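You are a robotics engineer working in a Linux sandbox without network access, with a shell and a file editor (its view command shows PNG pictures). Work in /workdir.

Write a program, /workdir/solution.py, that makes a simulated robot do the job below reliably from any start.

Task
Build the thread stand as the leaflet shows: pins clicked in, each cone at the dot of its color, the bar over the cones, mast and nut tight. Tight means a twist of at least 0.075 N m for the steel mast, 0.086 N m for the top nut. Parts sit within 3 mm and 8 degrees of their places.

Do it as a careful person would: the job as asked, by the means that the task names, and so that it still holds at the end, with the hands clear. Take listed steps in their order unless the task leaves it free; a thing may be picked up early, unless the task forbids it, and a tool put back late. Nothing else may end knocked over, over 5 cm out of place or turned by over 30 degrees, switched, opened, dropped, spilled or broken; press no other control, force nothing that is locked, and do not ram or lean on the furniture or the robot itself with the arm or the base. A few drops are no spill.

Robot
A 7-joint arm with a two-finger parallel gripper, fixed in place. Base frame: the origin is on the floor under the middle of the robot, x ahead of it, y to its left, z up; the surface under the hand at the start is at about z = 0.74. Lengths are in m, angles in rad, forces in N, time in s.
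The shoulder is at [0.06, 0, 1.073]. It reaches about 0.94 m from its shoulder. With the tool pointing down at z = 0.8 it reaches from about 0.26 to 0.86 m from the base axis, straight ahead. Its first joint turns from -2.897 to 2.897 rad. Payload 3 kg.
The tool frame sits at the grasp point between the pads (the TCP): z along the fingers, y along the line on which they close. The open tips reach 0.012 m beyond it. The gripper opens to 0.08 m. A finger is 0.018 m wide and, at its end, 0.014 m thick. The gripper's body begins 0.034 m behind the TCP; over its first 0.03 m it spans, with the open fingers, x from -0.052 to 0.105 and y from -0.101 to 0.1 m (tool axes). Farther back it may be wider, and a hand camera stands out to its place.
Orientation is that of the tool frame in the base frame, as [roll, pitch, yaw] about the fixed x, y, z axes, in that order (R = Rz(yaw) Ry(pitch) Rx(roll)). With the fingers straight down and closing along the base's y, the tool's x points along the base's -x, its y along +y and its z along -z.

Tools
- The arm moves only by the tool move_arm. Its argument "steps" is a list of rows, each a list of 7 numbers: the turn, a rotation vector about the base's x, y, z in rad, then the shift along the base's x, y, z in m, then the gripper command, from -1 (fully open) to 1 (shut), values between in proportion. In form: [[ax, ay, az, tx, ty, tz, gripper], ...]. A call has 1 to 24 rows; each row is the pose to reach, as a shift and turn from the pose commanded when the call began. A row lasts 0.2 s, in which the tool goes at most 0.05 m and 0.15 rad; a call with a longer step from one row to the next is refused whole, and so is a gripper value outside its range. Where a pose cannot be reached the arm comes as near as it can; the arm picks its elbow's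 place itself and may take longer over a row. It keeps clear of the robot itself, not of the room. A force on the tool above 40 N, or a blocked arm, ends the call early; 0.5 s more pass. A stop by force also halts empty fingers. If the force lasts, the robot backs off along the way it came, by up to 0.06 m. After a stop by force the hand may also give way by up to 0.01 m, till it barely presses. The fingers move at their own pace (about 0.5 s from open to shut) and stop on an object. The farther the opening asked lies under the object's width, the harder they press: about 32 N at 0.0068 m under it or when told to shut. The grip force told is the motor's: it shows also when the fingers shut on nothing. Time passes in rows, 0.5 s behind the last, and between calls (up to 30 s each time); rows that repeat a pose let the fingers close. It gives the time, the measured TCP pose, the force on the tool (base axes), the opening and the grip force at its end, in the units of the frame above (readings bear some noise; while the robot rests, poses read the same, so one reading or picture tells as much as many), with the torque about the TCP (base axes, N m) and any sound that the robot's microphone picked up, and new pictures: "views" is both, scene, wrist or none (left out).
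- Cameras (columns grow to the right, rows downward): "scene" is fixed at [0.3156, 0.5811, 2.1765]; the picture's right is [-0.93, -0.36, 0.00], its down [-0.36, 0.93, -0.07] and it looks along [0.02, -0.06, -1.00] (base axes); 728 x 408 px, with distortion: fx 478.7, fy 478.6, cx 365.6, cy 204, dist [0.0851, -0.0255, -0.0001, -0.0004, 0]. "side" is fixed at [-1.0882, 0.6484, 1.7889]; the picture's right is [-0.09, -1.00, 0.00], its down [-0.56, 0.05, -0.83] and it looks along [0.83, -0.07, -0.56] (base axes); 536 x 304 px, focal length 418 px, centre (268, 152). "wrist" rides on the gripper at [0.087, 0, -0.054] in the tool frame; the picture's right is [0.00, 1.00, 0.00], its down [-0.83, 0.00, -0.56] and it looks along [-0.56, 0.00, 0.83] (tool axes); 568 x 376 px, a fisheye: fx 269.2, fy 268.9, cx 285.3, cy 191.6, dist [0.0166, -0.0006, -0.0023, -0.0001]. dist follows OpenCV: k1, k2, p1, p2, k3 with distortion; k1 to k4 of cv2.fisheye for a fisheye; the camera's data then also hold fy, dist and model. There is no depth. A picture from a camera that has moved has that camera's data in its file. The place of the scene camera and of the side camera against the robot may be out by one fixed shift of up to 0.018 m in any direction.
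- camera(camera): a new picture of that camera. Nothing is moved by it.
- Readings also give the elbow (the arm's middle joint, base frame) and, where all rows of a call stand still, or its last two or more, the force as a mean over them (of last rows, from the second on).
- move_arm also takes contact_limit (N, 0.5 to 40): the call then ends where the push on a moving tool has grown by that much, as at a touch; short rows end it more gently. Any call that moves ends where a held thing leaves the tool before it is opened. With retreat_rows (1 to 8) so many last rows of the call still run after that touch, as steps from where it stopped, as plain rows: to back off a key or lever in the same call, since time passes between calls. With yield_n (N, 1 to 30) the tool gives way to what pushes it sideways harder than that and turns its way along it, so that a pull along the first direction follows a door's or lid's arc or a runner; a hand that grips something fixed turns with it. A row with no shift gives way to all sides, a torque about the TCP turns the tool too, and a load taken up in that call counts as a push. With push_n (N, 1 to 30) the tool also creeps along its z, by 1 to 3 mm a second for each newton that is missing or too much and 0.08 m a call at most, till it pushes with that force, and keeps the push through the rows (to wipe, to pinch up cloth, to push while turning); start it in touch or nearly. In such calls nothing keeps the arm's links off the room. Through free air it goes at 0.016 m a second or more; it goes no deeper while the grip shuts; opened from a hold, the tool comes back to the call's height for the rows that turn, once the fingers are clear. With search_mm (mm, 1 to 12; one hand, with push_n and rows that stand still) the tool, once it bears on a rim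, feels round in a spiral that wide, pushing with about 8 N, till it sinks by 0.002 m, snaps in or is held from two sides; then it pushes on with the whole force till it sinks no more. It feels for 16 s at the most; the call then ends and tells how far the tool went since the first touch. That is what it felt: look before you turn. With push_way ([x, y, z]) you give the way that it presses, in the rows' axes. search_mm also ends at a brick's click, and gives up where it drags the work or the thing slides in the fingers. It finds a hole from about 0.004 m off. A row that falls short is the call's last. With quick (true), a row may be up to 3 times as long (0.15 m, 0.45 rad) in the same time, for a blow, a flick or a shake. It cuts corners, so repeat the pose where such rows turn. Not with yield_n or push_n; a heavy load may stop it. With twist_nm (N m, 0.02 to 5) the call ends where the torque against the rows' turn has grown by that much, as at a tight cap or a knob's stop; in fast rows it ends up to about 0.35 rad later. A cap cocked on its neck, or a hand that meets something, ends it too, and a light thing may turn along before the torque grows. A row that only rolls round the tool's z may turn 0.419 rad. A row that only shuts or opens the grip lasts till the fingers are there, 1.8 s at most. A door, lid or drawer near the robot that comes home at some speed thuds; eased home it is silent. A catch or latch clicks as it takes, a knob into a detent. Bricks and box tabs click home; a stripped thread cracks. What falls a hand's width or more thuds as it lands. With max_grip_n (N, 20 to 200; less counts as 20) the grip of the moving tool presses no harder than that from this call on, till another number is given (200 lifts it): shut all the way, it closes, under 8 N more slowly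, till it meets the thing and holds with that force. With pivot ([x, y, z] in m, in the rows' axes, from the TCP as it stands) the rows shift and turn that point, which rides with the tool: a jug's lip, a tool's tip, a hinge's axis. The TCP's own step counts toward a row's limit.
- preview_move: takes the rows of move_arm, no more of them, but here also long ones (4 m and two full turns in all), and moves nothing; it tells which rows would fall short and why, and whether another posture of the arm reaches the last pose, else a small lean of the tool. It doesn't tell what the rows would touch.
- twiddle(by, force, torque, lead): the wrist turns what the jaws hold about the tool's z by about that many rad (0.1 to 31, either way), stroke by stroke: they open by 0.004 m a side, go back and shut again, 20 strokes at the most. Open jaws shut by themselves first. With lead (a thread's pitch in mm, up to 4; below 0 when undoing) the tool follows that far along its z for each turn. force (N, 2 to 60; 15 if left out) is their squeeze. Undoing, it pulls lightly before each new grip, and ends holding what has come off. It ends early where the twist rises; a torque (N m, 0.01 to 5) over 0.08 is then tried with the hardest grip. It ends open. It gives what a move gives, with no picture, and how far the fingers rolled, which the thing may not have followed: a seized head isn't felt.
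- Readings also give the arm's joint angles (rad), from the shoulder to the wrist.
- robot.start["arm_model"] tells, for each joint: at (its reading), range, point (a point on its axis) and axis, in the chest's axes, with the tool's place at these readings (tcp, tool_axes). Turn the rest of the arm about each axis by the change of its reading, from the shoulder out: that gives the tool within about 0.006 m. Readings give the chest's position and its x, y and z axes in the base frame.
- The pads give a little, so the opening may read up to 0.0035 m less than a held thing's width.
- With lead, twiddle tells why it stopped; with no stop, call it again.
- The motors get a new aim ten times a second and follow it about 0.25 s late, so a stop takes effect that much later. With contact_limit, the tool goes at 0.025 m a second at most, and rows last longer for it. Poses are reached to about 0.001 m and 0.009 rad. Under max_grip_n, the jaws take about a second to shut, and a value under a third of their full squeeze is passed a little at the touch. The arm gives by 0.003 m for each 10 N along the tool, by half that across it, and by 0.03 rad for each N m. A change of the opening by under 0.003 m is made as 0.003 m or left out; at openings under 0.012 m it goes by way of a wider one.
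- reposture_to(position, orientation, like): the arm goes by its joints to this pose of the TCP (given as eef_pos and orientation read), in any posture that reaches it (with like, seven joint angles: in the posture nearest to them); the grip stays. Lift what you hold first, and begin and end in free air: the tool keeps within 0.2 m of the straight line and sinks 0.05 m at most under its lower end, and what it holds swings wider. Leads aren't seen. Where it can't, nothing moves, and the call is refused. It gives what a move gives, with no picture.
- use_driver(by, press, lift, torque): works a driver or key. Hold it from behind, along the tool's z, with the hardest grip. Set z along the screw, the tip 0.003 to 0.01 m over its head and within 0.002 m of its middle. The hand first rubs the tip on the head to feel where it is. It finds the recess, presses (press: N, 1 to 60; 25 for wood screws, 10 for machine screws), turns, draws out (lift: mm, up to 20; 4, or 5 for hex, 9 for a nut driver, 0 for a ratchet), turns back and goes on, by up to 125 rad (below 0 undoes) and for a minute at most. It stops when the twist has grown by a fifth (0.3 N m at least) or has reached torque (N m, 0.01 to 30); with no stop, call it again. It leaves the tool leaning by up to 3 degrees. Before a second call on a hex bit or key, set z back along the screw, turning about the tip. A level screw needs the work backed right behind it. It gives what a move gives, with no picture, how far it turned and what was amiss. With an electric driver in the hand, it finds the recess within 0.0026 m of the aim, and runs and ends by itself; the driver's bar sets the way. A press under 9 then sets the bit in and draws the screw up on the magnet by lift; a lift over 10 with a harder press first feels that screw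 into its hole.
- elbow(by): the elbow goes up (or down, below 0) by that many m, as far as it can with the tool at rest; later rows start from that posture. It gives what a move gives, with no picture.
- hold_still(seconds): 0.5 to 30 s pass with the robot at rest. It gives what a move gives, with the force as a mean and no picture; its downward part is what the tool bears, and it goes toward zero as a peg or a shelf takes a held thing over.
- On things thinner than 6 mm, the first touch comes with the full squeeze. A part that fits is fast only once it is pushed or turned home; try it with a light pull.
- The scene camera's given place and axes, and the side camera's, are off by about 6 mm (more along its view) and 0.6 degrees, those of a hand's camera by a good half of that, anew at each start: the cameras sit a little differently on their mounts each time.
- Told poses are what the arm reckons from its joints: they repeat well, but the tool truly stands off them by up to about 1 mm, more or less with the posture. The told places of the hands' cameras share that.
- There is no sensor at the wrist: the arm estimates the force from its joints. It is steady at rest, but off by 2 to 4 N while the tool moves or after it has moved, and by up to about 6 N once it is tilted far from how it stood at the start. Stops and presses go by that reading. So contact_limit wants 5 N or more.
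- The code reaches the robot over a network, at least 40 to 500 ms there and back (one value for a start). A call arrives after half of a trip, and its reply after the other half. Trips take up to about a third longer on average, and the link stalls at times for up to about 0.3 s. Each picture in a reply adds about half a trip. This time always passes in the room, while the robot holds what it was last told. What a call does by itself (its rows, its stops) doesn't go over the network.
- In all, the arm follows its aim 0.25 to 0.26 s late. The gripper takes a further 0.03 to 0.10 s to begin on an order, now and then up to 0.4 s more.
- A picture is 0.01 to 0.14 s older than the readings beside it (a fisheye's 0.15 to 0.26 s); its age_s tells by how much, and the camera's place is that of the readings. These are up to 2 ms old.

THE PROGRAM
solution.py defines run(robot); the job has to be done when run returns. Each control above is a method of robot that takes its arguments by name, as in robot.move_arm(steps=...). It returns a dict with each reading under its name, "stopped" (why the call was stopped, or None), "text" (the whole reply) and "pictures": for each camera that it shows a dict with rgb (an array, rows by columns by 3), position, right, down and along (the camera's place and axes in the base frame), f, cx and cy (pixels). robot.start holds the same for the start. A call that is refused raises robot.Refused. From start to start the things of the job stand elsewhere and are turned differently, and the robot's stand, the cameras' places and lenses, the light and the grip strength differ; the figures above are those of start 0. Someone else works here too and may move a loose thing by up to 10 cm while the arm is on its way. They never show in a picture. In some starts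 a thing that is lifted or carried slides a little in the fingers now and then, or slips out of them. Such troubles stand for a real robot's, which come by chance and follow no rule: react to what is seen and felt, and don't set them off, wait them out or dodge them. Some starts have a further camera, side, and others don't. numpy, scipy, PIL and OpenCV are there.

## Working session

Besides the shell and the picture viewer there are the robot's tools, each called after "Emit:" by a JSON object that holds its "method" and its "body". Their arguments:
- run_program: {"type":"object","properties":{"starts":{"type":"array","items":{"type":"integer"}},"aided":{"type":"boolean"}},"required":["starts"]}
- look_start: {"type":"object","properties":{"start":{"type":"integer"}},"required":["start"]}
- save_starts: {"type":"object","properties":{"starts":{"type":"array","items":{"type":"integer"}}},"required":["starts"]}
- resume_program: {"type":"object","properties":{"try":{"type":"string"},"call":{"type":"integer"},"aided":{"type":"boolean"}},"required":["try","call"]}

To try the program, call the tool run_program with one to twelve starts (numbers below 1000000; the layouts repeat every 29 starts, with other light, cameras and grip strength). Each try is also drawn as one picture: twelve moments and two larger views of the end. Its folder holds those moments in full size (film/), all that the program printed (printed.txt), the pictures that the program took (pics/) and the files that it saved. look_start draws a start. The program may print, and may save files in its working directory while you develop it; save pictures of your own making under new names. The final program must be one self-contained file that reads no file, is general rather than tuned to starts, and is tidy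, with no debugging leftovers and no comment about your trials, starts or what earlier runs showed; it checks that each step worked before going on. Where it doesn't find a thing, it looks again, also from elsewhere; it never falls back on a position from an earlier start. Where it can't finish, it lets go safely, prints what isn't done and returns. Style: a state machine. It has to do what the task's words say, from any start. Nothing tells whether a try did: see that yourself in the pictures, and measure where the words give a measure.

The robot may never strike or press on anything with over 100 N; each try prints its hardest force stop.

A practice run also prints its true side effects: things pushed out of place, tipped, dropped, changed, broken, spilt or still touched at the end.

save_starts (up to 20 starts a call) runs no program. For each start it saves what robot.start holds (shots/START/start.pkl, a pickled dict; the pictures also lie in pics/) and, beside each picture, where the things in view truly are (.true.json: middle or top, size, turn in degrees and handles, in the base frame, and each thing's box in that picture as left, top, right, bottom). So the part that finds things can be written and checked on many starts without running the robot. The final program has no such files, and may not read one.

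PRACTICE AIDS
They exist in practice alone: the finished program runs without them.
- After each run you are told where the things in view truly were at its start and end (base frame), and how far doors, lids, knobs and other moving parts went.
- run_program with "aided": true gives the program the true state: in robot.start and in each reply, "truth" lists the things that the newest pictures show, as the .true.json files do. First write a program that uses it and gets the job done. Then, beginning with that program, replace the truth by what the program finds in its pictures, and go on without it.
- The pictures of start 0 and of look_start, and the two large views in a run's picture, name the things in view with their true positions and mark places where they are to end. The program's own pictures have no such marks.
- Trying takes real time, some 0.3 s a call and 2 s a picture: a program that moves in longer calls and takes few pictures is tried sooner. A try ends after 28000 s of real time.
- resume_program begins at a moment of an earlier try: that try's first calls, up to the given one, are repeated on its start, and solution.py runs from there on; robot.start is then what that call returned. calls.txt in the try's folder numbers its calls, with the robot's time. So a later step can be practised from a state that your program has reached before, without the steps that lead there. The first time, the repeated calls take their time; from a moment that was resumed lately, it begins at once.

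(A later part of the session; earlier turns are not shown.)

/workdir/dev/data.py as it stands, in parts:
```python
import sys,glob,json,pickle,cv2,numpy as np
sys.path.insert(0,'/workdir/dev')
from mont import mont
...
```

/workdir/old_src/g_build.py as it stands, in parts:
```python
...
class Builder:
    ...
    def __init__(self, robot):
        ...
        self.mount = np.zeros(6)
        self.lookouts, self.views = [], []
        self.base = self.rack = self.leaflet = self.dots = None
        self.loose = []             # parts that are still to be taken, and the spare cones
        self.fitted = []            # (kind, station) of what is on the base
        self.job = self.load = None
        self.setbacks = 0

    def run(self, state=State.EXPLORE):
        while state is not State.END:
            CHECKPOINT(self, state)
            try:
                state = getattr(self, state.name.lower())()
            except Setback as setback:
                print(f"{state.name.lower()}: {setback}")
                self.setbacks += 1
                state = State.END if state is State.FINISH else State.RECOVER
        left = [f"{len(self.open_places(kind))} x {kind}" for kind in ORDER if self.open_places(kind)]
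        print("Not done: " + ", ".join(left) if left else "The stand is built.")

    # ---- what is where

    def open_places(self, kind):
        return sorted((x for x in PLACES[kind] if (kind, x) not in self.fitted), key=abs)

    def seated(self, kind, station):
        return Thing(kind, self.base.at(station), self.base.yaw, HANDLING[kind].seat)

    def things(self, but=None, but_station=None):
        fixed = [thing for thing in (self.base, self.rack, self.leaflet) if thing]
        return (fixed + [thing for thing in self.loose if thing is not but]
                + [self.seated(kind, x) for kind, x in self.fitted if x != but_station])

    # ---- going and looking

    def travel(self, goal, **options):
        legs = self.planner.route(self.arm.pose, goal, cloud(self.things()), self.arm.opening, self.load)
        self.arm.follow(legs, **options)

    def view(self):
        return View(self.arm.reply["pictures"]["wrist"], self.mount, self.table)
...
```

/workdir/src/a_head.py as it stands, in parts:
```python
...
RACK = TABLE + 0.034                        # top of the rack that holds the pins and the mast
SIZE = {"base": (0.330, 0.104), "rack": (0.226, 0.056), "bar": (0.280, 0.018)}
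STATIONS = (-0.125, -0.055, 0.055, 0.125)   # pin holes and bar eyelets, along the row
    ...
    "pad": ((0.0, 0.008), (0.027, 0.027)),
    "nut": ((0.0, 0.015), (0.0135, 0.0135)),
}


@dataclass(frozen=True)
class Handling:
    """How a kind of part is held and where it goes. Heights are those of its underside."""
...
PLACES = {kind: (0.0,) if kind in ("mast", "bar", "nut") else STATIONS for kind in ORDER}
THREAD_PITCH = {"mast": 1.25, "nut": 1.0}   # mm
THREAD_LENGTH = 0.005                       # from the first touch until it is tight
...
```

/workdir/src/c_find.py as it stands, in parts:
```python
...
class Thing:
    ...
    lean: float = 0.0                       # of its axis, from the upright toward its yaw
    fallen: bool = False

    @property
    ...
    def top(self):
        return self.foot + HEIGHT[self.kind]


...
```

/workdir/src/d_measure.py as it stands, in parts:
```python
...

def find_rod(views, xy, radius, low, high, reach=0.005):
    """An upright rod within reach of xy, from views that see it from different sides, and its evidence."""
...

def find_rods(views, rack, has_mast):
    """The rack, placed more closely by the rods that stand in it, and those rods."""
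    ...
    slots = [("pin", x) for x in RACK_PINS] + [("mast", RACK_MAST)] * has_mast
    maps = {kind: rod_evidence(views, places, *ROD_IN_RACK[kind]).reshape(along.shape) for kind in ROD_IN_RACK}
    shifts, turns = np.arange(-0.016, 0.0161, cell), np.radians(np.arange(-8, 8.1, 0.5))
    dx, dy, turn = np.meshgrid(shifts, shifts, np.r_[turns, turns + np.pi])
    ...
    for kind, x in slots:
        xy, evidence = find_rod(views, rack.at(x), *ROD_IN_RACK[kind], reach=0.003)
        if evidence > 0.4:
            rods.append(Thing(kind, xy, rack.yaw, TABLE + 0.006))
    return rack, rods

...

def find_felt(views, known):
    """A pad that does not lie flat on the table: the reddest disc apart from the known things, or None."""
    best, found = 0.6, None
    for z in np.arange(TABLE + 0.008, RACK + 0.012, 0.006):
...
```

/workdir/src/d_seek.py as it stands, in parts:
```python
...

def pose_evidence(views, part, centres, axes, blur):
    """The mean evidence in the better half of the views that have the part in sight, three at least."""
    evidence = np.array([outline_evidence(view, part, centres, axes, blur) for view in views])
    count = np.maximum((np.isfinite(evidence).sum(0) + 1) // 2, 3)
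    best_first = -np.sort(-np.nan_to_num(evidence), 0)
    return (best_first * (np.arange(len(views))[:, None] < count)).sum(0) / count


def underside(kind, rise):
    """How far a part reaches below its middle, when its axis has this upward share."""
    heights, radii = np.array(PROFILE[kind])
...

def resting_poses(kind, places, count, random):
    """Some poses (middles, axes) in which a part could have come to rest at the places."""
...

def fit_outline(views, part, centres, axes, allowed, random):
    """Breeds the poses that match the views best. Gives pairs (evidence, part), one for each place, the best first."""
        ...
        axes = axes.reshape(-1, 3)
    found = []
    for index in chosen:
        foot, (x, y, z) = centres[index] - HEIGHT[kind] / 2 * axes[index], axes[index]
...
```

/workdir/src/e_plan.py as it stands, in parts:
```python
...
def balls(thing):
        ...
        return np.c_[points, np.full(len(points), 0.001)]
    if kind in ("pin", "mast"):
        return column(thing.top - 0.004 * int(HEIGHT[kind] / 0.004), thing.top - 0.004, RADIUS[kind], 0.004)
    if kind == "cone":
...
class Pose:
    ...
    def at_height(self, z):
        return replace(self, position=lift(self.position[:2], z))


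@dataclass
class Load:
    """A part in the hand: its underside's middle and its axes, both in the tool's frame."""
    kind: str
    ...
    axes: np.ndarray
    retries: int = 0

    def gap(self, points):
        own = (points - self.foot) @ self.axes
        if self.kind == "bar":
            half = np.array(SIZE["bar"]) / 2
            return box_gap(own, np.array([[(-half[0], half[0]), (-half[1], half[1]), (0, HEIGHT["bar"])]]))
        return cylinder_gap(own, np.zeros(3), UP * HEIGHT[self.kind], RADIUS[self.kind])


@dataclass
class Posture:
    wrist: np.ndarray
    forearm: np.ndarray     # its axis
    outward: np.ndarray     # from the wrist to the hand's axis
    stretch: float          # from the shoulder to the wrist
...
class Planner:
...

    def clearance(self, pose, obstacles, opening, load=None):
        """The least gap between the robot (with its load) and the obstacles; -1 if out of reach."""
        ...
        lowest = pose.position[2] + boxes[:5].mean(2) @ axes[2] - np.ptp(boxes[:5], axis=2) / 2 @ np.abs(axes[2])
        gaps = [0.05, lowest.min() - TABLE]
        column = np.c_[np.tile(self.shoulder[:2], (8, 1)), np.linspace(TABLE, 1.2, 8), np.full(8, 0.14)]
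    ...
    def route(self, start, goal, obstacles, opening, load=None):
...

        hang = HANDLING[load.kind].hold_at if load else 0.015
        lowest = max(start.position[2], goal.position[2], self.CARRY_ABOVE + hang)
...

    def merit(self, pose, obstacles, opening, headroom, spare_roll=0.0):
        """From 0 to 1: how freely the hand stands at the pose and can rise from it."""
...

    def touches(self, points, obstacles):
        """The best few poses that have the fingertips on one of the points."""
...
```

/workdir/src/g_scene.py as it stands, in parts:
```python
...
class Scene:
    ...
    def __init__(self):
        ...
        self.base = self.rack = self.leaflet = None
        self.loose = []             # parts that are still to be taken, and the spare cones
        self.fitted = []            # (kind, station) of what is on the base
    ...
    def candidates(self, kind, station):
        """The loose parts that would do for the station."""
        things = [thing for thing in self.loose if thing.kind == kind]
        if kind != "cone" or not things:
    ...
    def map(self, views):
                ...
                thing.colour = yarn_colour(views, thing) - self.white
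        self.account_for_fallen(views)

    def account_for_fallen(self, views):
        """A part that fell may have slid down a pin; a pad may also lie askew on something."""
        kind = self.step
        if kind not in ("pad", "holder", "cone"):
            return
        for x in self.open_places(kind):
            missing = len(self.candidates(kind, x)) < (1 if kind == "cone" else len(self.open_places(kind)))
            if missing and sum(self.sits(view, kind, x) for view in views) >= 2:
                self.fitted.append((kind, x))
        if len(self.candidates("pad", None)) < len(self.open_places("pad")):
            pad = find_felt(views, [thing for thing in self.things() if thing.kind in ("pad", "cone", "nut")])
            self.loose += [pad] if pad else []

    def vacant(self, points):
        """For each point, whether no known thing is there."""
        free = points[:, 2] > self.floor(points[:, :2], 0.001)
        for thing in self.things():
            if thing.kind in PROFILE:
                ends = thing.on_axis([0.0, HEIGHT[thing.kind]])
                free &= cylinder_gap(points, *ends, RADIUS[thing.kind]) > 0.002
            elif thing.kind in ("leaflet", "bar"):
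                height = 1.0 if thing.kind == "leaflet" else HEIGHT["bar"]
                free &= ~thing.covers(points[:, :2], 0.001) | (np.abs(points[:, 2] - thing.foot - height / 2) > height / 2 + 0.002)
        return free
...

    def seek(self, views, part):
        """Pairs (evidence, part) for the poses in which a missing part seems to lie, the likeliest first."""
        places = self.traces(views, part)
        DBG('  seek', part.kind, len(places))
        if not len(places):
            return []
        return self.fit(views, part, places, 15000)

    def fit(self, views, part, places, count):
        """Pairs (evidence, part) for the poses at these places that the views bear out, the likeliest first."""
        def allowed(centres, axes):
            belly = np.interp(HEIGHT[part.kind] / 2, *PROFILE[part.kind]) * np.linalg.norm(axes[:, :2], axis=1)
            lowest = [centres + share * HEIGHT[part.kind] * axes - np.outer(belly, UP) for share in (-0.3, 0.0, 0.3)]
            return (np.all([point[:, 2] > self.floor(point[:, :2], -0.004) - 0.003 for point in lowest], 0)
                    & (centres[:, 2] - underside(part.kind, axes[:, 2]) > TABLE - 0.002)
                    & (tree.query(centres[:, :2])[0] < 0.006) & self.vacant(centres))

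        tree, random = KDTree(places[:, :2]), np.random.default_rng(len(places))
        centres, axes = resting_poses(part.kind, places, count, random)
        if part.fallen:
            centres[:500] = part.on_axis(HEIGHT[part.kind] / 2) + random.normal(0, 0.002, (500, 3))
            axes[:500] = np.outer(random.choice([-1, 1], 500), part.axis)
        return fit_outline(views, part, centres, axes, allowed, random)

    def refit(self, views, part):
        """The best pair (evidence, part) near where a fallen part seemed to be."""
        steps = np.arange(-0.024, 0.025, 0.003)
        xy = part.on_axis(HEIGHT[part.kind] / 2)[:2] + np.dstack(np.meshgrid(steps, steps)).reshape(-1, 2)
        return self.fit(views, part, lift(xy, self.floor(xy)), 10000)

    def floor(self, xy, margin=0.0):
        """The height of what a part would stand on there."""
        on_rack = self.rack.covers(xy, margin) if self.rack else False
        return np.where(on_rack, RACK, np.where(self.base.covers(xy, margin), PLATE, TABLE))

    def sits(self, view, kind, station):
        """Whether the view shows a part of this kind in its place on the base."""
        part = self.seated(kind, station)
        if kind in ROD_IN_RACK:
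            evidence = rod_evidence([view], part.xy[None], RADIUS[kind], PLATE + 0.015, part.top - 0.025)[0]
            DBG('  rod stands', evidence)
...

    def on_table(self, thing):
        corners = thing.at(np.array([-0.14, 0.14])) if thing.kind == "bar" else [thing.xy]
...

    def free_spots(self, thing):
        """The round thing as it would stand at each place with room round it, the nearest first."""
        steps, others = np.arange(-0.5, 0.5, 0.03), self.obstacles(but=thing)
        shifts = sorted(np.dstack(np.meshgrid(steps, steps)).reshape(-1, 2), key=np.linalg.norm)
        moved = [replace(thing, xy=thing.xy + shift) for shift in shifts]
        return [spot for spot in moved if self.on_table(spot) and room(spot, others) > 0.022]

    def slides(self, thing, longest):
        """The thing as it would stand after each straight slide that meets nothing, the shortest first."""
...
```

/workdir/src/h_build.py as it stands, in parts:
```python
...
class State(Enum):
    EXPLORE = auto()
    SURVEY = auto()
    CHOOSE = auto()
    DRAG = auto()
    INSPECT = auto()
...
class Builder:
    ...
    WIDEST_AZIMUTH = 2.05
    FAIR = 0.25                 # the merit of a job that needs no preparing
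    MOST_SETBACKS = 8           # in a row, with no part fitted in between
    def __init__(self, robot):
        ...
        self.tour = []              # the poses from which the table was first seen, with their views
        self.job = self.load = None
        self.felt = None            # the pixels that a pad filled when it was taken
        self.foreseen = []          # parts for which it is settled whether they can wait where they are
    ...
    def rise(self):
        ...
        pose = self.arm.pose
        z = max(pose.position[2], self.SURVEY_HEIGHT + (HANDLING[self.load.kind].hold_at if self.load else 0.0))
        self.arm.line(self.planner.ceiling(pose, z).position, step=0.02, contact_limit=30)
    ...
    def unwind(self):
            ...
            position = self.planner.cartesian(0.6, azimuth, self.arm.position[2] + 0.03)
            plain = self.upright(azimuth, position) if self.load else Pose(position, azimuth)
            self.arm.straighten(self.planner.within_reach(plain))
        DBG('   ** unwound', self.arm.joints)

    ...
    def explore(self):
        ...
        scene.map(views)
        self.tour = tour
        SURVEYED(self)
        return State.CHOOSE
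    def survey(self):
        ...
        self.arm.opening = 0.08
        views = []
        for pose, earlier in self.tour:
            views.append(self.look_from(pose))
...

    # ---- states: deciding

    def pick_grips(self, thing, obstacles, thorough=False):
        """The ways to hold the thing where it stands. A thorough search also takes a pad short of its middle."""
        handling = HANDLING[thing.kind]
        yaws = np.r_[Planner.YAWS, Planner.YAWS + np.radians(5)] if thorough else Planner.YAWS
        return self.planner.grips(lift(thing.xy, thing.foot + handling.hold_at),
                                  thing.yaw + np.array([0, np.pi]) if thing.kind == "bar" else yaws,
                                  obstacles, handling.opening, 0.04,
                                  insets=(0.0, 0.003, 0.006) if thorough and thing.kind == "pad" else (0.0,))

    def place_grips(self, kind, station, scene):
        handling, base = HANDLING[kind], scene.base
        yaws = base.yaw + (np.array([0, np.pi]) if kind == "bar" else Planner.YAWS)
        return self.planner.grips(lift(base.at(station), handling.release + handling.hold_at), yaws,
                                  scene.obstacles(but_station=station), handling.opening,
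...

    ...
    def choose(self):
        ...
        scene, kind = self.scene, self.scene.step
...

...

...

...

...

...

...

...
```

```bash
cd /workdir && cp -r src src_ctx6 && cat > /tmp/e1.py <<'EOF'
import sys; sys.path.insert(0,'/workdir/dev')
from ed import *
# ---- head
sub('a_head.py','''    "nut": ((0.0, 0.015), (0.0135, 0.0135)),
}
''','''    "nut": ((0.0, 0.015), (0.0135, 0.0135)),
}
LYING = {"pin": np.radians(90), "mast": np.radians(90.6), "cone": np.radians(94),   # the lean of a part on its side
         "holder": np.radians(99), "pad": np.radians(90), "nut": np.radians(90)}
RODS = {"pin": (0.036, 0.080), "mast": (0.103, 0.193)}      # the stretch of each that shows best
''')
sub('a_head.py','''THREAD_PITCH =''','''LYING_HOLDS = {"mast": (0.125, 0.100, 0.150), "pin": (0.070, 0.060, 0.045), "cone": (0.088, 0.075),
               "holder": (0.018,), "pad": (0.004,), "nut": (0.0075,)}       # grasp points along a fallen part
THREAD_PITCH =''')
# ---- thing
sub('c_find.py','''    fallen: bool = False
''','''    origin: "Thing" = None                  # of a fallen part: how it stood at first
''')
sub('c_find.py','''        return self.foot + HEIGHT[self.kind]
''','''        return self.foot + HEIGHT[self.kind] * max(np.cos(self.lean), 0) + RADIUS.get(self.kind, 0) * np.sin(self.lean)

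    @property
    def middle(self):
        return self.on_axis(HEIGHT[self.kind] / 2)

    def posed(self, middle, yaw, lean):
        """The same part in another pose."""
        foot = middle - HEIGHT[self.kind] / 2 * replace(self, yaw=yaw, lean=lean).axis
        return replace(self, xy=foot[:2], foot=foot[2], yaw=yaw, lean=lean)

    def rested(self, xy, floor, yaw, lean):
        """The same part with its middle over xy, touching the floor."""
        return self.posed(lift(xy, floor + underside(self.kind, np.cos(lean))), yaw, lean)
''')
# ---- measure
between('d_measure.py','def find_rod(views','def find_rods','''def find_rod(views, rod, reach=0.005):
    """Where an upright rod stands, within reach of its place, from views from different sides; and the evidence."""
    steps = np.arange(-reach, reach + 1e-6, 0.0005)
    places = np.dstack(np.meshgrid(steps, steps)).reshape(-1, 2) + rod.xy
    evidence = rod_evidence(views, places, RADIUS[rod.kind], *(rod.foot + np.array(RODS[rod.kind])))
    weights = np.maximum(evidence - 0.85 * evidence.max(), 1e-9)
    weights *= np.linalg.norm(places - places[evidence.argmax()], axis=1) < 0.003
    return weights @ places / weights.sum(), evidence.max()


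''')
sub('d_measure.py','''    maps = {kind: rod_evidence(views, places, *ROD_IN_RACK[kind]).reshape(along.shape) for kind in ROD_IN_RACK}
''','''    maps = {kind: rod_evidence(views, places, RADIUS[kind], IN_RACK + low, IN_RACK + high).reshape(along.shape)
            for kind, (low, high) in RODS.items()}
''')
sub('d_measure.py','''        xy, evidence = find_rod(views, rack.at(x), *ROD_IN_RACK[kind], reach=0.003)
        if evidence > 0.4:
            rods.append(Thing(kind, xy, rack.yaw, TABLE + 0.006))
''','''        xy, evidence = find_rod(views, Thing(kind, rack.at(x), foot=IN_RACK), reach=0.003)
        if evidence > 0.4:
            rods.append(Thing(kind, xy, foot=IN_RACK))
''')
sub('a_head.py','''SIZE = {"base"''','''IN_RACK = TABLE + 0.006                     # the floor of its holes
SIZE = {"base"''')
between('d_measure.py','\n\ndef find_felt',None,'')
# ---- seek
between('d_seek.py','def pose_evidence','def underside','''def pose_evidence(views, part, centres, axes, blur):
    """The mean evidence in the better half of the views that have the part in sight, or in the best four."""
    evidence = np.array([outline_evidence(view, part, centres, axes, blur) for view in views])
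    shown = np.isfinite(evidence).sum(0)
    count = np.maximum((shown + 1) // 2, np.clip(shown, 3, 4))
    best_first = -np.sort(-np.nan_to_num(evidence), 0)
    return (best_first * (np.arange(len(views))[:, None] < count)).sum(0) / count


''')
between('d_seek.py','def resting_poses','def fit_outline','''def resting_poses(kind, places, yaws, random):
    """For each yaw, a pose (middle, axis) in which a part could have come to rest at one of the places."""
    count = len(yaws)
    leans = [np.full(count, LYING[kind]), random.normal(LYING[kind], 0.25, count),
             random.uniform(0, np.pi, count), np.zeros(count)]
    leans = np.choose(random.choice(4, count, p=[0.45, 0.25, 0.2, 0.1]), leans)
    axes = lift(np.sin(leans)[:, None] * heading(yaws), np.cos(leans))
    return random.choice(places, count) + np.outer(underside(kind, axes[:, 2]), UP), axes


''')
between('d_seek.py','    found = []\n    for index in chosen',None,'''    return [(evidence[index], part.posed(centres[index], np.arctan2(y, x), np.arccos(z)))
            for index, (x, y, z) in zip(chosen, axes[chosen])]


def upside_down(views, part):
    """Whether a part whose outline is the same at both ends has been fitted the wrong way round."""
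    def hole(height, outward):
        face, across = part.on_axis(height), lift(heading(part.yaw + np.pi / 2), 0.0)
        samples = [view.sample(face + np.outer([0.0, 0.009, -0.009], across)) for view in views
                   if unit(view.position - face) @ outward > 0.25]
        contrasts = [np.linalg.norm(colours[0] - colours[1:].mean(0)) - 0.45 for colours in samples]
        return np.nan_to_num(contrasts).sum()

    if part.kind == "nut":
        return hole(HEIGHT["nut"], part.axis) > hole(0.0, -part.axis)
    return part.kind == "pad" and part.lean > np.pi / 2
''')
# ---- scene
sub('g_scene.py','''        self.loose = []             # parts''','''        self.kit = []               # the loose things as they were first seen
        self.loose = []             # parts''')
sub('g_scene.py','''        """The loose parts that would do for the station."""
        things = [thing for thing in self.loose if thing.kind == kind]''','''        """The upright, loose parts that would do for the station."""
        things = [thing for thing in self.loose if thing.kind == kind and not thing.lean]''')
between('g_scene.py','        self.account_for_fallen(views)','    def vacant','''        kind = self.step
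        for x in self.open_places(kind) if kind in ("pad", "holder", "cone") else ():
            # A part that fell may have slid down a pin.
            if any(part.kind == kind for part in self.missing()) and sum(self.sits(view, kind, x) for view in views) >= 2:
                self.fitted.append((kind, x))

    # ---- parts that have fallen

    def missing(self):
        """The parts of the kit that are neither on the map nor on the base."""
        def unlike(part, thing):
            return np.linalg.norm((part.colour - thing.colour)[1:] if part.kind == "cone" else part.xy - thing.xy)

        left = [part for part in self.kit if part.kind in PROFILE]
        for thing in self.loose + [replace(self.seated(kind, x), colour=self.dots.get(x)) for kind, x in self.fitted]:
            twins = [part for part in left if part.kind == thing.kind]
            if twins:
                left.remove(min(twins, key=lambda part: unlike(part, thing)))
        return sorted(left, key=lambda part: ORDER.index(part.kind))

''')
between('g_scene.py','    def seek(self','    def floor','''    def seek(self, views, part):
        """The poses in which a missing part seems to lie, the likeliest first."""
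        part, random = replace(part, origin=part), np.random.default_rng(len(views))
        found = self.fit(views, part, self.traces(views, part), random.uniform(-np.pi, np.pi, 15000), random)
        DBG('  seek', part.kind, [(round(e, 2), t.middle.round(3).tolist()) for e, t in found[:3]])
        return [thing for evidence, thing in found[:3] if evidence > max(0.15, 0.7 * found[0][0])]

    def refit(self, views, guess):
        """The evidence and the pose of a fallen part, from close views of where it seemed to be."""
        steps, random = np.arange(-0.024, 0.025, 0.001), np.random.default_rng(len(views))
        xy = guess.middle[:2] + np.dstack(np.meshgrid(steps, steps)).reshape(-1, 2)
        turns = np.pi * random.integers(2, size=30000) + random.standard_cauchy(30000) * 0.006 / HEIGHT[guess.kind]
        evidence, part = best_of(self.fit(views, guess, lift(xy, self.floor(xy)), guess.yaw + turns, random))
        if part and upside_down(views, part):
            part = part.posed(part.middle, part.yaw + np.pi, np.pi - part.lean)
        DBG('  refit', evidence, part and (part.middle.round(4).tolist(), np.degrees([part.yaw, part.lean])))
        return evidence, part and self.settle(part)

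    def fit(self, views, part, places, yaws, random):
        """Pairs (evidence, part) for the poses at these places that the views bear out, the likeliest first."""
        def allowed(centres, axes):
            belly = np.interp(HEIGHT[part.kind] / 2, *PROFILE[part.kind]) * np.linalg.norm(axes[:, :2], axis=1)
            lowest = [centres + share * HEIGHT[part.kind] * axes - np.outer(belly, UP) for share in (-0.3, 0.0, 0.3)]
            return (np.all([point[:, 2] > self.floor(point[:, :2], -0.004) - 0.003 for point in lowest], 0)
                    & (centres[:, 2] - underside(part.kind, axes[:, 2]) > TABLE - 0.002)
                    & (tree.query(centres[:, :2])[0] < 0.006) & self.vacant(centres))

        if not len(places):
            return []
        tree = KDTree(places[:, :2])
        centres, axes = resting_poses(part.kind, places, yaws, random)
        if part.lean:
            centres[:500] = part.middle + random.normal(0, 0.002, (500, 3))
            axes[:500] = np.outer(random.choice([-1, 1], 500), part.axis)
        return fit_outline(views, part, centres, axes, allowed, random)

    def settle(self, part):
        """The part standing or lying squarely on what is under it, if its pose is near to that."""
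        floor, size = self.floor(part.middle[:2]), max(HEIGHT[part.kind], 2 * RADIUS[part.kind])
        if part.lean < 0.1 + 0.002 / size:
            on_stud = part.kind == "mast" and np.linalg.norm(part.middle[:2] - self.base.xy) < 0.006
            return replace(part, xy=part.middle[:2], foot=float(floor) + THREAD_LENGTH * on_stud, lean=0.0)
        for lean in (LYING[part.kind], np.pi):
            rested = part.rested(part.middle[:2], floor, part.yaw, lean)
            if abs(part.lean - lean) < 0.005 / size and abs(part.middle[2] - rested.middle[2]) < 0.003:
                return rested
        return part

''')
sub('g_scene.py','if kind in ROD_IN_RACK:','if kind in RODS:')
sub('g_scene.py','''    def sits(self''','''    # ---- what a single view tells

    def sits(self''')
sub('g_scene.py','''    def on_table(self''','''    # ---- room on the table

    def on_table(self''')
between('g_scene.py','    def free_spots','    def slides','''    def free_spots(self, thing):
        """The round thing as it would stand at each place with room round it, those near its own first."""
        steps, others, home = np.arange(-0.51, 0.5, 0.03), self.obstacles(but=thing), thing.origin or thing
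        shifts = sorted(np.dstack(np.meshgrid(steps, steps)).reshape(-1, 2), key=np.linalg.norm)
        moved = [replace(home, xy=home.xy + shift, foot=TABLE) for shift in shifts]
        return [spot for spot in moved if self.on_table(spot) and room(spot, others) > 0.022]

''')
# ---- plan
sub('e_plan.py','''    if kind in ("pin", "mast"):
        return column''','''    if thing.lean:
        inset = min(0.7 * RADIUS[kind], HEIGHT[kind] / 2)
        heights = np.arange(inset, HEIGHT[kind] - inset + 0.002, 0.004)
        return np.c_[thing.on_axis(heights), np.interp(heights, *PROFILE[kind])]
    if kind in RODS:
        return column''')
sub('e_plan.py','''        return replace(self, position=lift(self.position[:2], z))
''','''        return replace(self, position=lift(self.position[:2], z))

    def over(self, floor):
        """The pose, raised as far as is needed for the fingertips to clear the floor."""
        return self.at_height(max(self.position[2], floor + 0.0013 - self.axes[2] @ fingertip(-self.tilt)))
''')
sub('e_plan.py','''    retries: int = 0

''','''    retries: int = 0

    @classmethod
    def of(cls, thing, position, axes):
        """The thing in a hand that has shut on it. The jaws bring its axis into their middle plane."""
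        up = unit(thing.axis @ axes * [1, 0, 1])
        return cls(thing.kind, (thing.on_axis(0.0) - position) @ axes * [1, 0, 1],
                   np.column_stack([np.cross([0, 1, 0], up), [0, 1, 0], up]))

    def pose(self, thing):
        """The pose of the hand that holds the load where the thing is, and leaning like it."""
        tilt = wrap(np.arctan2(-self.axes[0, 2], -self.axes[2, 2]) - thing.lean)
        return Pose(thing.on_axis(0.0) - pointing(thing.yaw, tilt) @ self.foot, thing.yaw, tilt)

''')
sub('e_plan.py','def clearance(self, pose, obstacles, opening, load=None):','def clearance(self, pose, obstacles, opening, load=None, floor=TABLE):')
sub('e_plan.py','lowest.min() - TABLE]','lowest.min() - floor]')
sub('e_plan.py','hang = HANDLING[load.kind].hold_at if load else 0.015','hang = np.linalg.norm(load.foot) if load else 0.015')
between('e_plan.py','    def merit','    def touches','''    def merit(self, pose, obstacles, opening, headroom, spare_roll=0.0, load=None, floor=TABLE):
        """From 0 to 1: how freely the hand stands at the pose and can rise from it."""
        if not self.suits(pose, spare_roll) or not self.posture(pose.at_height(pose.position[2] + headroom)):
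            return 0.0
        gap, posture = self.clearance(pose, obstacles, opening, load, floor) + self.daring, self.posture(pose)
        comfort = 1 - 0.03 * abs(posture.roll + 0.4) - 0.3 * ramp(posture.stretch, 0.68, 0.71)
        return comfort * np.tanh(gap / 0.012) if gap > 0.002 else 0.0

    def grips(self, point, yaws, obstacles, opening, headroom, spare_roll=0.0, insets=(0.0,), floor=TABLE):
        """For each tilt, the best way to stand at the point, or short of it by an inset: (merit, pose)."""
        best, obstacles = [], obstacles[obstacles[:, 2] > floor]
        for tilt in self.TILTS:
            options = []
            for inset, yaw in itertools.product(insets, yaws):
                pose = Pose(point - lift(inset * np.sign(tilt) * heading(yaw), 0.0), yaw, tilt).over(floor)
                merit = self.merit(pose, obstacles, opening, headroom, spare_roll, floor=floor)
                options.append(((1 - 50 * inset) * merit, pose))
            best.append(best_of(options))
        return best

''')
EOF
python3 /tmp/e1.py && python3 - <<'EOF'
import sys; sys.path.insert(0,'/workdir/dev')
from data import *
S=load_src()
for t in (-0.7,0,0.4):
    print(t,S.pointing(0.3,t)[2]@S.fingertip(t),S.pointing(0.3,t)[2]@S.fingertip(-t), -(0.012*np.cos(t)+0.009*abs(np.sin(t))))
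EOF
```

```text
-0.7 -0.014976065432553077 -0.003380147062274642 -0.01497606543255308
0 -0.011999999999999999 -0.011999999999999999 -0.012
0.4 -0.014557497008812474 -0.007547966847256766 -0.014557497008812476
```

```bash
cd /workdir && cat > /tmp/e2.py <<'EOF'
import sys; sys.path.insert(0,'/workdir/dev')
from ed import *
sub('e_plan.py','fingertip(-self.tilt)','fingertip(self.tilt)')
H='h_build.py'
sub(H,'''    SURVEY = auto()
''','''    SURVEY = auto()
    SEEK = auto()
''')
sub(H,'''        self.job = self.load = None
''','''        self.views = []             # of the latest survey
        self.job = self.load = None
''')
sub(H,'''self.SURVEY_HEIGHT + (HANDLING[self.load.kind].hold_at if self.load else 0.0))''','''self.SURVEY_HEIGHT + (np.linalg.norm(self.load.foot) if self.load else 0.0))''')
sub(H,'''            plain = self.upright(azimuth, position) if self.load else Pose(position, azimuth)
            self.arm.straighten(self.planner.within_reach(plain))
''','''            tilt = np.clip(self.arm.pose.tilt, -0.5, 0.3) if self.load else 0.0
            self.arm.straighten(self.planner.within_reach(Pose(position, azimuth, tilt)))
''')
sub(H,'''        self.tour = tour
''','''        self.tour, scene.kit = tour, [replace(thing) for thing in scene.loose]
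''')
between(H,'''        views = []
        for pose, earlier''','    # ---- states: deciding','''        self.views = []
        for pose, earlier in self.tour:
            self.views.append(self.look_from(pose))
            self.views[-1].earlier = earlier
        if self.setbacks > 2:
            self.views += [self.look_from(pose) for pose in self.arc(0.25, outer=self.setbacks % 2)]
        self.scene.map(self.views)
        SURVEYED(self)
        return State.SEEK

    def close_views(self, thing):
        """Looks at a thing from nearby and from all sides."""
        z, views = max(thing.top + 0.065, thing.middle[2] + 0.7 * HEIGHT[thing.kind]), []
        self.scene.loose.append(thing)
        try:
            for turn in (-1.2, 0.0, 1.3, 2.6):
                pose = self.viewpoint(thing.middle, Pose(None, self.planner.polar(thing.xy)[1] + turn), z, 0.3)
                if pose:
                    views.append(self.look_from(pose))
        finally:
            self.scene.loose.remove(thing)
        return views

    def seek(self):
        """Finds out where and how the parts lie that the survey did not find standing on the table."""
        scene = self.scene
        for part in scene.missing():
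            fits = []
            for guess in scene.seek(self.views, part):
                fits.append(scene.refit(self.close_views(guess), guess))
                DBG('  close', PIC())
                if fits[-1][0] > 0.35:
                    break
            evidence, found = best_of(fits)
            if evidence > 0.25:
                scene.loose.append(found)
        return State.CHOOSE

''')
between(H,'    def pick_grips','    def place_grips','''    def pick_grips(self, thing, obstacles, thorough=False):
        """The ways to hold the thing where it is. A thorough search also takes a pad short of its middle."""
        handling = HANDLING[thing.kind]
        if thing.lean:
            turns = [turn for turn in np.radians(np.arange(-90, 90, 10)) if abs(np.sin(thing.lean) * np.sin(turn)) < 0.09]
            return [grip for point in thing.on_axis(LYING_HOLDS[thing.kind]) for side in (0.0, np.pi)
                    for grip in self.planner.grips(point, thing.yaw + side + np.array(turns), np.r_[obstacles, balls(thing)],
                                                   handling.opening, 0.04, floor=self.scene.floor(point[:2]))]
        yaws = np.r_[Planner.YAWS, Planner.YAWS + np.radians(5)] if thorough else Planner.YAWS
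        return self.planner.grips(lift(thing.xy, thing.foot + handling.hold_at),
                                  thing.yaw + np.array([0, np.pi]) if thing.kind == "bar" else yaws,
                                  obstacles, handling.opening, 0.04, floor=max(thing.foot, TABLE),
                                  insets=(0.0, 0.003, 0.006) if thorough and thing.kind == "pad" else (0.0,))

''')
sub(H,'''        if kind is None:
            return State.FINISH
        self.planner.daring = 0.001 * np.clip(self.setbacks - 1, 0, 5)
''','''        self.planner.daring = 0.001 * np.clip(self.setbacks - 1, 0, 5)
        for thing in scene.loose:
            if thing.lean:
                if self.plan_righting(thing):
                    return State.PICK
                if self.plan_clearing(thing, 0.0):
                    return State.INSPECT
        if kind is None:
            return State.FINISH
''')
sub(H,'''        for thing in things:
            if kind == "pad" and thing.foot > TABLE:
                picks[thing] = []
                if self.plan_drag(thing, 0.0):
                    return State.DRAG
''','')
sub(H,'''        if merit <= self.FAIR and kind not in ROD_IN_RACK:
            for thing in things:
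''','''        if merit <= self.FAIR:
            for thing in (thing for thing in things if thing.foot != IN_RACK):
''')
sub(H,'''    def plan_ahead(self):''','''    def plan_righting(self, thing):
        """Plans to stand a fallen part up: a rod in its place on the base, any other part on the table.

        Where the hand cannot tilt that far, the part is left leaning so little that it tips upright by
        itself. Failing that, it is laid on its side at a handier spot.
        """
        scene, kind, others = self.scene, thing.kind, self.scene.obstacles(but=thing)
        handling = HANDLING[kind]
        holds = [(ease, pick, Load.of(thing, pick.position, pick.axes))
                 for ease, pick in self.pick_grips(thing, others) if ease]
        spots = [spot.xy for spot in scene.free_spots(thing) if 0.42 < self.planner.polar(spot.xy)[0] < 0.74]
        spots = spots[:3] + spots[3:100:16]

        def to_base():
            for (ease, pick, load), x, yaw in itertools.product(holds, scene.open_places(kind), Planner.YAWS):
                place = load.pose(Thing(kind, scene.base.at(x), yaw, handling.release))
                if abs(place.tilt) < self.STEEPEST:
                    merit = self.planner.merit(place, others, handling.opening, 0.05)
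                    yield ease * merit * np.cos(place.tilt), Job(thing, x, pick, place)

        def to_table(lean):
            for (ease, pick, load), sign in itertools.product(holds, (1, -1)):
                if abs(load.pose(replace(thing, lean=sign * lean)).tilt) > self.STEEPEST:
                    continue
                for (rank, xy), yaw in itertools.product(enumerate(spots), Planner.YAWS[::3]):
                    place = load.pose(thing.rested(xy, TABLE, yaw, sign * lean)).over(TABLE)
                    merit = self.planner.merit(place, others, handling.opening, 0.04, load=load)
                    if merit and lean > 1.5:
                        onward = Pose(lift(xy, TABLE + 0.03), yaw + np.pi * (sign < 0), -0.6)
                        merit *= self.planner.merit(onward, others, handling.opening, 0.04) ** 2
                    yield ease * merit * 0.93 ** rank, Job(thing, None, pick, place)

        tipping = np.arctan(2 * RADIUS[kind] / HEIGHT[kind])
        ways = [to_base()] if kind in RODS else [to_table(share * tipping) for share in (0.0, 0.25, 0.45, 0.65)]
        for way in ways + [to_table(LYING[kind] + extra) for extra in (0.0, 0.2, 0.4) if extra == 0 or thing.lean > 2.3]:
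            merit, job = best_of(way)
            if merit > 0.03:
                self.job = job
                CHOSEN(self, merit)
                return True
        return False

    def plan_ahead(self):''')
sub(H,'''    FAIR = 0.25 ''','''    STEEPEST = np.radians(67)   # tilt of the hand, to stand a fallen part up
    FAIR = 0.25 ''')
sub(H,'''            if other is thing or other.kind not in SIGHT_HEIGHT or shifted or np.linalg.norm(other.xy - thing.xy) > 0.25:
                continue
''','''            near = other is not thing and np.linalg.norm(other.xy - thing.middle[:2]) < 0.25
            if shifted or not near or other.lean or other.kind not in SIGHT_HEIGHT:
                continue
''')
sub(H,'''        is_rod = thing.kind in ROD_IN_RACK
        point = lift(thing.xy, np.mean(ROD_IN_RACK[thing.kind][1:]) if is_rod else thing.top)
''','''        is_rod = thing.kind in RODS
        point = lift(thing.xy, thing.foot + np.mean(RODS[thing.kind]) if is_rod else thing.top)
''')
sub(H,'find_rod(views, thing.xy, *ROD_IN_RACK[thing.kind])','find_rod(views, thing)')
sub(H,'''        if thing.kind in ROD_IN_RACK:
            return True
''','''        if thing.kind in RODS or thing.lean:
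            return True
''')
sub(H,'''        self.scene.loose.remove(thing)
        there = self.still_there(self.look_from(self.planner.within_reach(grip.at_height(above))), thing)
''','''        arm.opening = handling.opening
        there = self.still_there(self.look_from(self.planner.within_reach(grip.at_height(above))), thing)
        self.scene.loose.remove(thing)
''')
between(H,'''        up = unit(arm.axes[2] * [1, 0, 1])''','''        for _ in range(2):
            stopped = arm.shift(depth''','''        self.load = Load.of(thing, arm.position, arm.axes)
        self.felt = felt_pixels(self.view(), thing) if thing.kind == "pad" and not thing.lean else None
        if thing.kind == "mast" and not thing.lean and np.linalg.norm(thing.xy - self.scene.base.xy) < 0.006:
            return State.TIGHTEN
''')
between(H,'    def upright(self','    def carry(self','''    def upright(self, xy, z, yaw):
        """The pose at which the load hangs upright, with its underside over xy at the height z."""
        return self.load.pose(Thing(self.load.kind, xy, yaw, z))

    def hover(self, xy, z, yaw):
        return self.look_from(self.planner.within_reach(self.upright(xy, z, yaw)))

''')
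sub(H,'''        if not scene.track_base(view):
            grip''','''        if not job.thing.lean and not scene.track_base(view):
            grip''')
sub(H,'''        if not self.put_on(self.scene.base.at(self.job.station), self.upright(yaw, place.position).axes, handling.entry, goal):
            raise Setback(f"the {kind} did not find its place")
''','''        xy = self.scene.base.at(self.job.station)
        if not self.put_on(xy, self.upright(xy, goal, yaw).axes, handling.entry, goal):
            raise Setback(f"the {kind} did not find its place")
        if kind == "mast" and self.job.thing.lean:
            # Held by its middle it can't be screwed: it is left on its stud and taken anew.
            self.let_go()
            self.arm.withdraw()
            self.scene.loose.append(Thing(kind, xy, foot=PLATE + THREAD_LENGTH))
            return State.CHOOSE
''')
between(H,'    def set_down(self','    def recover(self','''    def set_down(self):
        """Puts the load on its new spot, or back where it came from."""
        thing, rest = self.job.thing, self.job.place if self.job.station is None else self.job.pick
        foot = rest.position + rest.axes @ self.load.foot
        in_rack = thing.foot == IN_RACK and self.job.station is not None
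        entry = RACK if in_rack else foot[2]
        self.travel(self.planner.within_reach(rest.at_height(rest.position[2] + entry - foot[2] + 0.03)))
        if in_rack:
            rests = self.put_on(thing.xy, rest.axes, entry, IN_RACK - 0.0005) and self.foot[2] < entry - 0.005
        else:
            self.approach(foot[:2], rest.axes, entry, entry - 0.0005)
            rests = self.foot[2] < entry + 0.02
        if not rests:
            raise Setback(f"the {thing.kind} could not be set down")
        thing.xy, thing.foot = self.foot[:2], TABLE if self.job.station is None else thing.foot
        self.let_go()
        self.arm.withdraw()
        if thing.lean:
            self.setbacks += 1
        else:
            self.scene.loose.append(thing)
        return State.RECOVER if self.setbacks else State.CHOOSE

''')
sub('z_debug.py',"""f"{t.kind[:4]}({t.xy[0]:.3f}""","""f"{t.kind[:4]}({t.xy[0]:.3f}""")
sub('z_debug.py',"""tilt {np.degrees(j.pick.tilt):.0f} merit""","""tilt {np.degrees(j.pick.tilt):.0f}/{np.degrees(j.place.tilt):.0f} lean {np.degrees(j.thing.lean):.0f} merit""")
sub('z_debug.py',"""    b.root = root
""","""    b.root = root
    if not hasattr(b.scene, 'kit'):
        f = open(root + '/states.pkl', 'rb')
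        while True:
            item = pickle.load(f); c = _load(item[2]).scene
            if c.loose: break
        b.scene.kit = c.loose
    b.views = []
""")
EOF
python3 /tmp/e2.py; grep -n "ROD_IN_RACK\|\.fallen\|find_felt" src/*.py; dev/build.sh; for r in 035_start16 035_start20 035_start21 035_start22; do python3 dev/resume.py $r; done; python3 dev/resume.py 031_start13;  python3 dev/resume.py 031_start5
```

```text
2446 solution.py
142:SURV 165:CHOO
149:SURV 170:CHOO
145:SURV 168:CHOO
131:SURV 154:CHOO
0:EXPL 21:CHOO 21:INSP 25:PICK 33:SET_ 42:CHOO 42:INSP 46:PICK 54:SET_ 64:CHOO 64:INSP 68:PICK 76:CARR 78:RECO 82:SURV 100:CHOO 100:RECO 103:SURV 122:CHOO 122:RECO 125:SURV 140:CHOO 140:RECO 143:SURV 160:CHOO 160:RECO 163:SURV 182:CHOO 182:RECO 185:SURV 200:CHOO 200:RECO 203:SURV 220:CHOO 220:RECO 223:SURV 242:CHOO 242:RECO 242:FINI
0:EXPL 22:CHOO 22:INSP 26:PICK 34:CARR 38:FIT 45:TIGH 55:VERI 56:CHOO 56:INSP 60:PICK 68:CARR 71:RECO 75:SURV 92:CHOO 92:INSP 97:PICK 105:CARR 109:FIT 119:VERI 120:CHOO 120:INSP 123:PICK 131:CARR 135:FIT 145:VERI 146:CHOO 146:INSP 149:PICK 157:CARR 161:FIT 171:VERI 172:CHOO 172:RECO 175:SURV 193:CHOO 193:RECO 196:SURV 215:CHOO 215:RECO 218:SURV 233:CHOO 233:RECO 236:SURV 253:CHOO 253:RECO 256:SURV 275:CHOO 275:RECO 278:SURV 293:CHOO 293:RECO 296:SURV 313:CHOO 313:RECO 316:SURV 335:CHOO 335:RECO 335:FINI
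```

```bash
cd /workdir && cat > /tmp/e3.py <<'EOF'
import sys; sys.path.insert(0,'/workdir/dev')
from ed import *
H='h_build.py'
sub('e_plan.py','obstacles[obstacles[:, 2] > floor]','obstacles[obstacles[:, 2] >= floor]')
sub(H,'''        if thing.kind == "mast" and not thing.lean and np.linalg.norm(thing.xy - self.scene.base.xy) < 0.006:
            return State.TIGHTEN
''','')
sub(H,'''        raise Setback(f"the {thing.kind} did not come up")''','''        self.let_go()
        raise Setback(f"the {thing.kind} did not come up")''')
sub(H,'def place_grips(self, kind, station, scene):','def place_grips(self, kind, station, scene, but=None):')
sub(H,'scene.obstacles(but_station=station), handling.opening,','scene.obstacles(but, station), handling.opening,')
sub(H,'places = {x: self.place_grips(kind, x, scene) for x in stations}','places = {x: self.place_grips(kind, x, scene, things[0] if len(things) == 1 else None) for x in stations}')
sub(H,'''        in_rack = thing.foot == IN_RACK and self.job.station is not None
''','''        in_rack = thing.foot == IN_RACK
''')
EOF
python3 /tmp/e3.py; cat > dev/right1.py <<'EOF'
import sys,time,re; sys.path.insert(0,'/workdir/dev')
from crops import *
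S=load_src()
for run in sys.argv[1:]:
    B,V=tour_views(S,run); sc=B.scene; sc.map(V); print('=====',run,[(t.kind) for t in sc.missing()])
    for part in sc.missing():
        t0=time.time(); G=sc.seek(V,part)
        if G:
            e,t=sc.refit(V,G[0]); sc.loose.append(t); print('   ->',t.kind,np.degrees(t.lean),t.middle,'%.0fs'%(time.time()-t0))
    pickle.dump(S._dump(B),open(f'/tmp/{run}.pkl','wb'))
    for t in sc.loose:
        if t.lean:
            t0=time.time(); ok=B.plan_righting(t); print('   plan',t.kind,ok,'%.0fs'%(time.time()-t0))
EOF
(python3 dev/right1.py 035_start16 035_start20 > /tmp/o1.txt 2>&1 &  python3 dev/right1.py 035_start21 035_start22 > /tmp/o2.txt 2>&1; wait; cat /tmp/o1.txt /tmp/o2.txt)
```

```text
===== 035_start16 []
===== 035_start20 []
===== 035_start21 []
===== 035_start22 []
```

```bash
cd /workdir && python3 - <<'EOF'
import sys; sys.path.insert(0,'/workdir/dev')
from ed import *
between('z_debug.py',"        f = open(root + '/states.pkl', 'rb')","    b.views = []","""        c = copy.copy(b.scene); c.kit = []; c.fitted = []; c.map([v for _, v in b.tour]); b.scene.kit = c.loose
""")
EOF
(python3 dev/right1.py 035_start16 035_start20 > /tmp/o1.txt 2>&1 &  python3 dev/right1.py 035_start21 035_start22 > /tmp/o2.txt 2>&1; wait; cat /tmp/o1.txt /tmp/o2.txt)
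```

```text
===== 035_start16 ['mast', 'pin', 'pin', 'cone', 'nut']
  seek mast [((0.51), [0.48, 0.475, 0.748]), ((0.45), [0.478, 0.474, 0.752]), ((0.44), [0.473, 0.468, 0.766])]
  refit 0.5122 ([0.4798, 0.4752, 0.7486], ([-18.22,  90.78]))
   -> mast 90.6 [0.48 0.48 0.75] 33s
  seek pin [((0.58), [0.675, 0.415, 0.744]), ((0.57), [0.675, 0.414, 0.744]), ((0.48), [0.589, 0.379, 0.76])]
  refit 0.5753 ([0.6755, 0.4149, 0.7441], ([-70.91,  88.9 ]))
   -> pin 90.0 [0.68 0.41 0.74] 28s
  seek pin [((0.48), [0.589, 0.379, 0.76]), ((0.46), [0.589, 0.379, 0.76]), ((0.36), [0.408, 0.505, 0.743])]
  refit 0.4829 ([0.5889, 0.3788, 0.76], ([60.5 , 90.87]))
   -> pin 90.0 [0.59 0.38 0.76] 28s
  seek cone [((0.25), [0.771, 0.094, 0.793]), ((0.25), [0.768, 0.093, 0.802]), ((0.24), [0.798, 0.093, 0.767])]
  refit 0.2682 ([0.7688, 0.0968, 0.7941], ([-20.7 , 145.42]))
   -> cone 145.42451915738638 [0.77 0.1  0.79] 33s
  seek nut [((0.57), [0.61, 0.24, 0.762]), ((0.57), [0.61, 0.24, 0.762]), ((0.55), [0.608, 0.239, 0.765])]
  refit 0.5699 ([0.6102, 0.2399, 0.762], ([-21.56,  20.16]))
   -> nut 20.158735435885834 [0.61 0.24 0.76] 18s
== mast 0.0 from [0.37 0.51] r 0.60 tilt -25/66 lean 91 merit 0.13 rel -77 -> 19 
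   plan mast True 0s
== pin 0.055 from [0.66 0.46] r 0.75 tilt -40/50 lean 90 merit 0.30 rel -108 -> 55 
   plan pin True 3s
== pin None from [0.57 0.34] r 0.61 tilt -4/-4 lean 90 merit 0.38 rel 27 -> 38 [0.14 0.59]
   plan pin True 5s
   plan cone False 0s
== nut None from [0.61 0.24] r 0.60 tilt -20/-0 lean 20 merit 0.61 rel -35 -> 25 [0.62 0.05]
   plan nut True 8s
===== 035_start20 ['mast', 'pin', 'pin', 'cone']
  seek mast [((0.39), [0.672, 0.391, 0.759]), ((0.36), [0.651, 0.415, 0.758]), ((0.36), [0.65, 0.417, 0.758])]
  refit 0.3877 ([0.6717, 0.3914, 0.7586], ([-48.83,  91.33]))
   -> mast 90.6 [0.67 0.39 0.76] 27s
  seek pin [((0.59), [0.641, 0.142, 0.745]), ((0.59), [0.64, 0.142, 0.747]), ((0.39), [0.612, 0.476, 0.758])]
  refit 0.6068 ([0.639, 0.1422, 0.7479], ([-20.68,  93.67]))
   -> pin 93.66934081459101 [0.64 0.14 0.75] 22s
  seek pin [((0.39), [0.612, 0.477, 0.757]), ((0.39), [0.643, 0.459, 0.762]), ((0.39), [0.625, 0.495, 0.756])]
  refit 0.3921 ([0.6124, 0.4764, 0.7576], ([97.68, 85.44]))
   -> pin 85.44419236057932 [0.61 0.48 0.76] 21s
  seek cone [((0.22), [0.605, 0.334, 0.766]), ((0.2), [0.595, 0.3, 0.762]), ((0.19), [0.61, 0.325, 0.761])]
  refit 0.2209 ([0.6061, 0.3345, 0.7647], ([-16.19,  90.43]))
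   -> cone 90.43471565659996 [0.61 0.33 0.76] 23s
   plan mast False 0s
   plan pin False 0s
   plan pin False 0s
   plan cone False 0s
===== 035_start21 ['pin', 'pin', 'cone']
  seek pin [((0.6), [0.392, 0.55, 0.794]), ((0.6), [0.392, 0.551, 0.795]), ((0.38), [0.5, 0.429, 0.757])]
  refit 0.602 ([0.3919, 0.5502, 0.7938], ([-117.44,    1.46]))
   -> pin 0.0 [0.39 0.55 0.8 ] 29s
  seek pin [((0.37), [0.501, 0.429, 0.756]), ((0.37), [0.5, 0.429, 0.759]), ((0.36), [0.39, 0.544, 0.801])]
  refit 0.3775 ([0.5002, 0.4292, 0.756], ([-32.38,  89.02]))
   -> pin 90.0 [0.5  0.43 0.76] 27s
  seek cone [((0.55), [0.649, 0.482, 0.761]), ((0.29), [0.634, 0.473, 0.771]), ((0.28), [0.644, 0.48, 0.763])]
  refit 0.5508 ([0.6495, 0.482, 0.7609], ([35.27, 93.74]))
   -> cone 94.0 [0.65 0.48 0.76] 30s
== pin 0.055 from [0.46 0.45] r 0.61 tilt -45/45 lean 90 merit 0.13 rel -81 -> 38 
   plan pin True 3s
== cone None from [0.6  0.45] r 0.71 tilt 0/0 lean 94 merit 0.24 rel -4 -> 98 [ 0.77 -0.1 ]
   plan cone True 1s
===== 035_start22 ['mast', 'pin', 'pin', 'cone']
  seek mast [((0.47), [0.546, 0.431, 0.865]), ((0.45), [0.547, 0.431, 0.885]), ((0.42), [0.547, 0.43, 0.859])]
  refit 0.4757 ([0.5463, 0.4309, 0.8647], ([112.37,   0.15]))
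   -> mast 0.0 [0.55 0.43 0.87] 30s
  seek pin [((0.6), [0.58, 0.566, 0.746]), ((0.6), [0.58, 0.566, 0.746]), ((0.47), [0.902, 0.282, 0.745])]
  refit 0.6046 ([0.5801, 0.5662, 0.746], ([-35.97,  88.65]))
   -> pin 90.0 [0.58 0.57 0.74] 24s
  seek pin [((0.47), [0.578, 0.562, 0.752]), ((0.47), [0.901, 0.283, 0.746]), ((0.47), [0.578, 0.561, 0.752])]
  refit 0.5454 ([0.5781, 0.5644, 0.7505], ([-33.71,  92.33]))
   -> pin 92.33053307082115 [0.58 0.56 0.75] 25s
  seek cone [((0.26), [0.697, 0.174, 0.767]), ((0.26), [0.248, 0.568, 0.785]), ((0.25), [0.686, 0.192, 0.761])]
  refit 0.2646 ([0.6974, 0.1741, 0.7658], ([43.98, 97.62]))
   -> cone 97.61645365833377 [0.7  0.17 0.77] 27s
   plan pin False 0s
   plan pin False 0s
   plan cone False 0s
```

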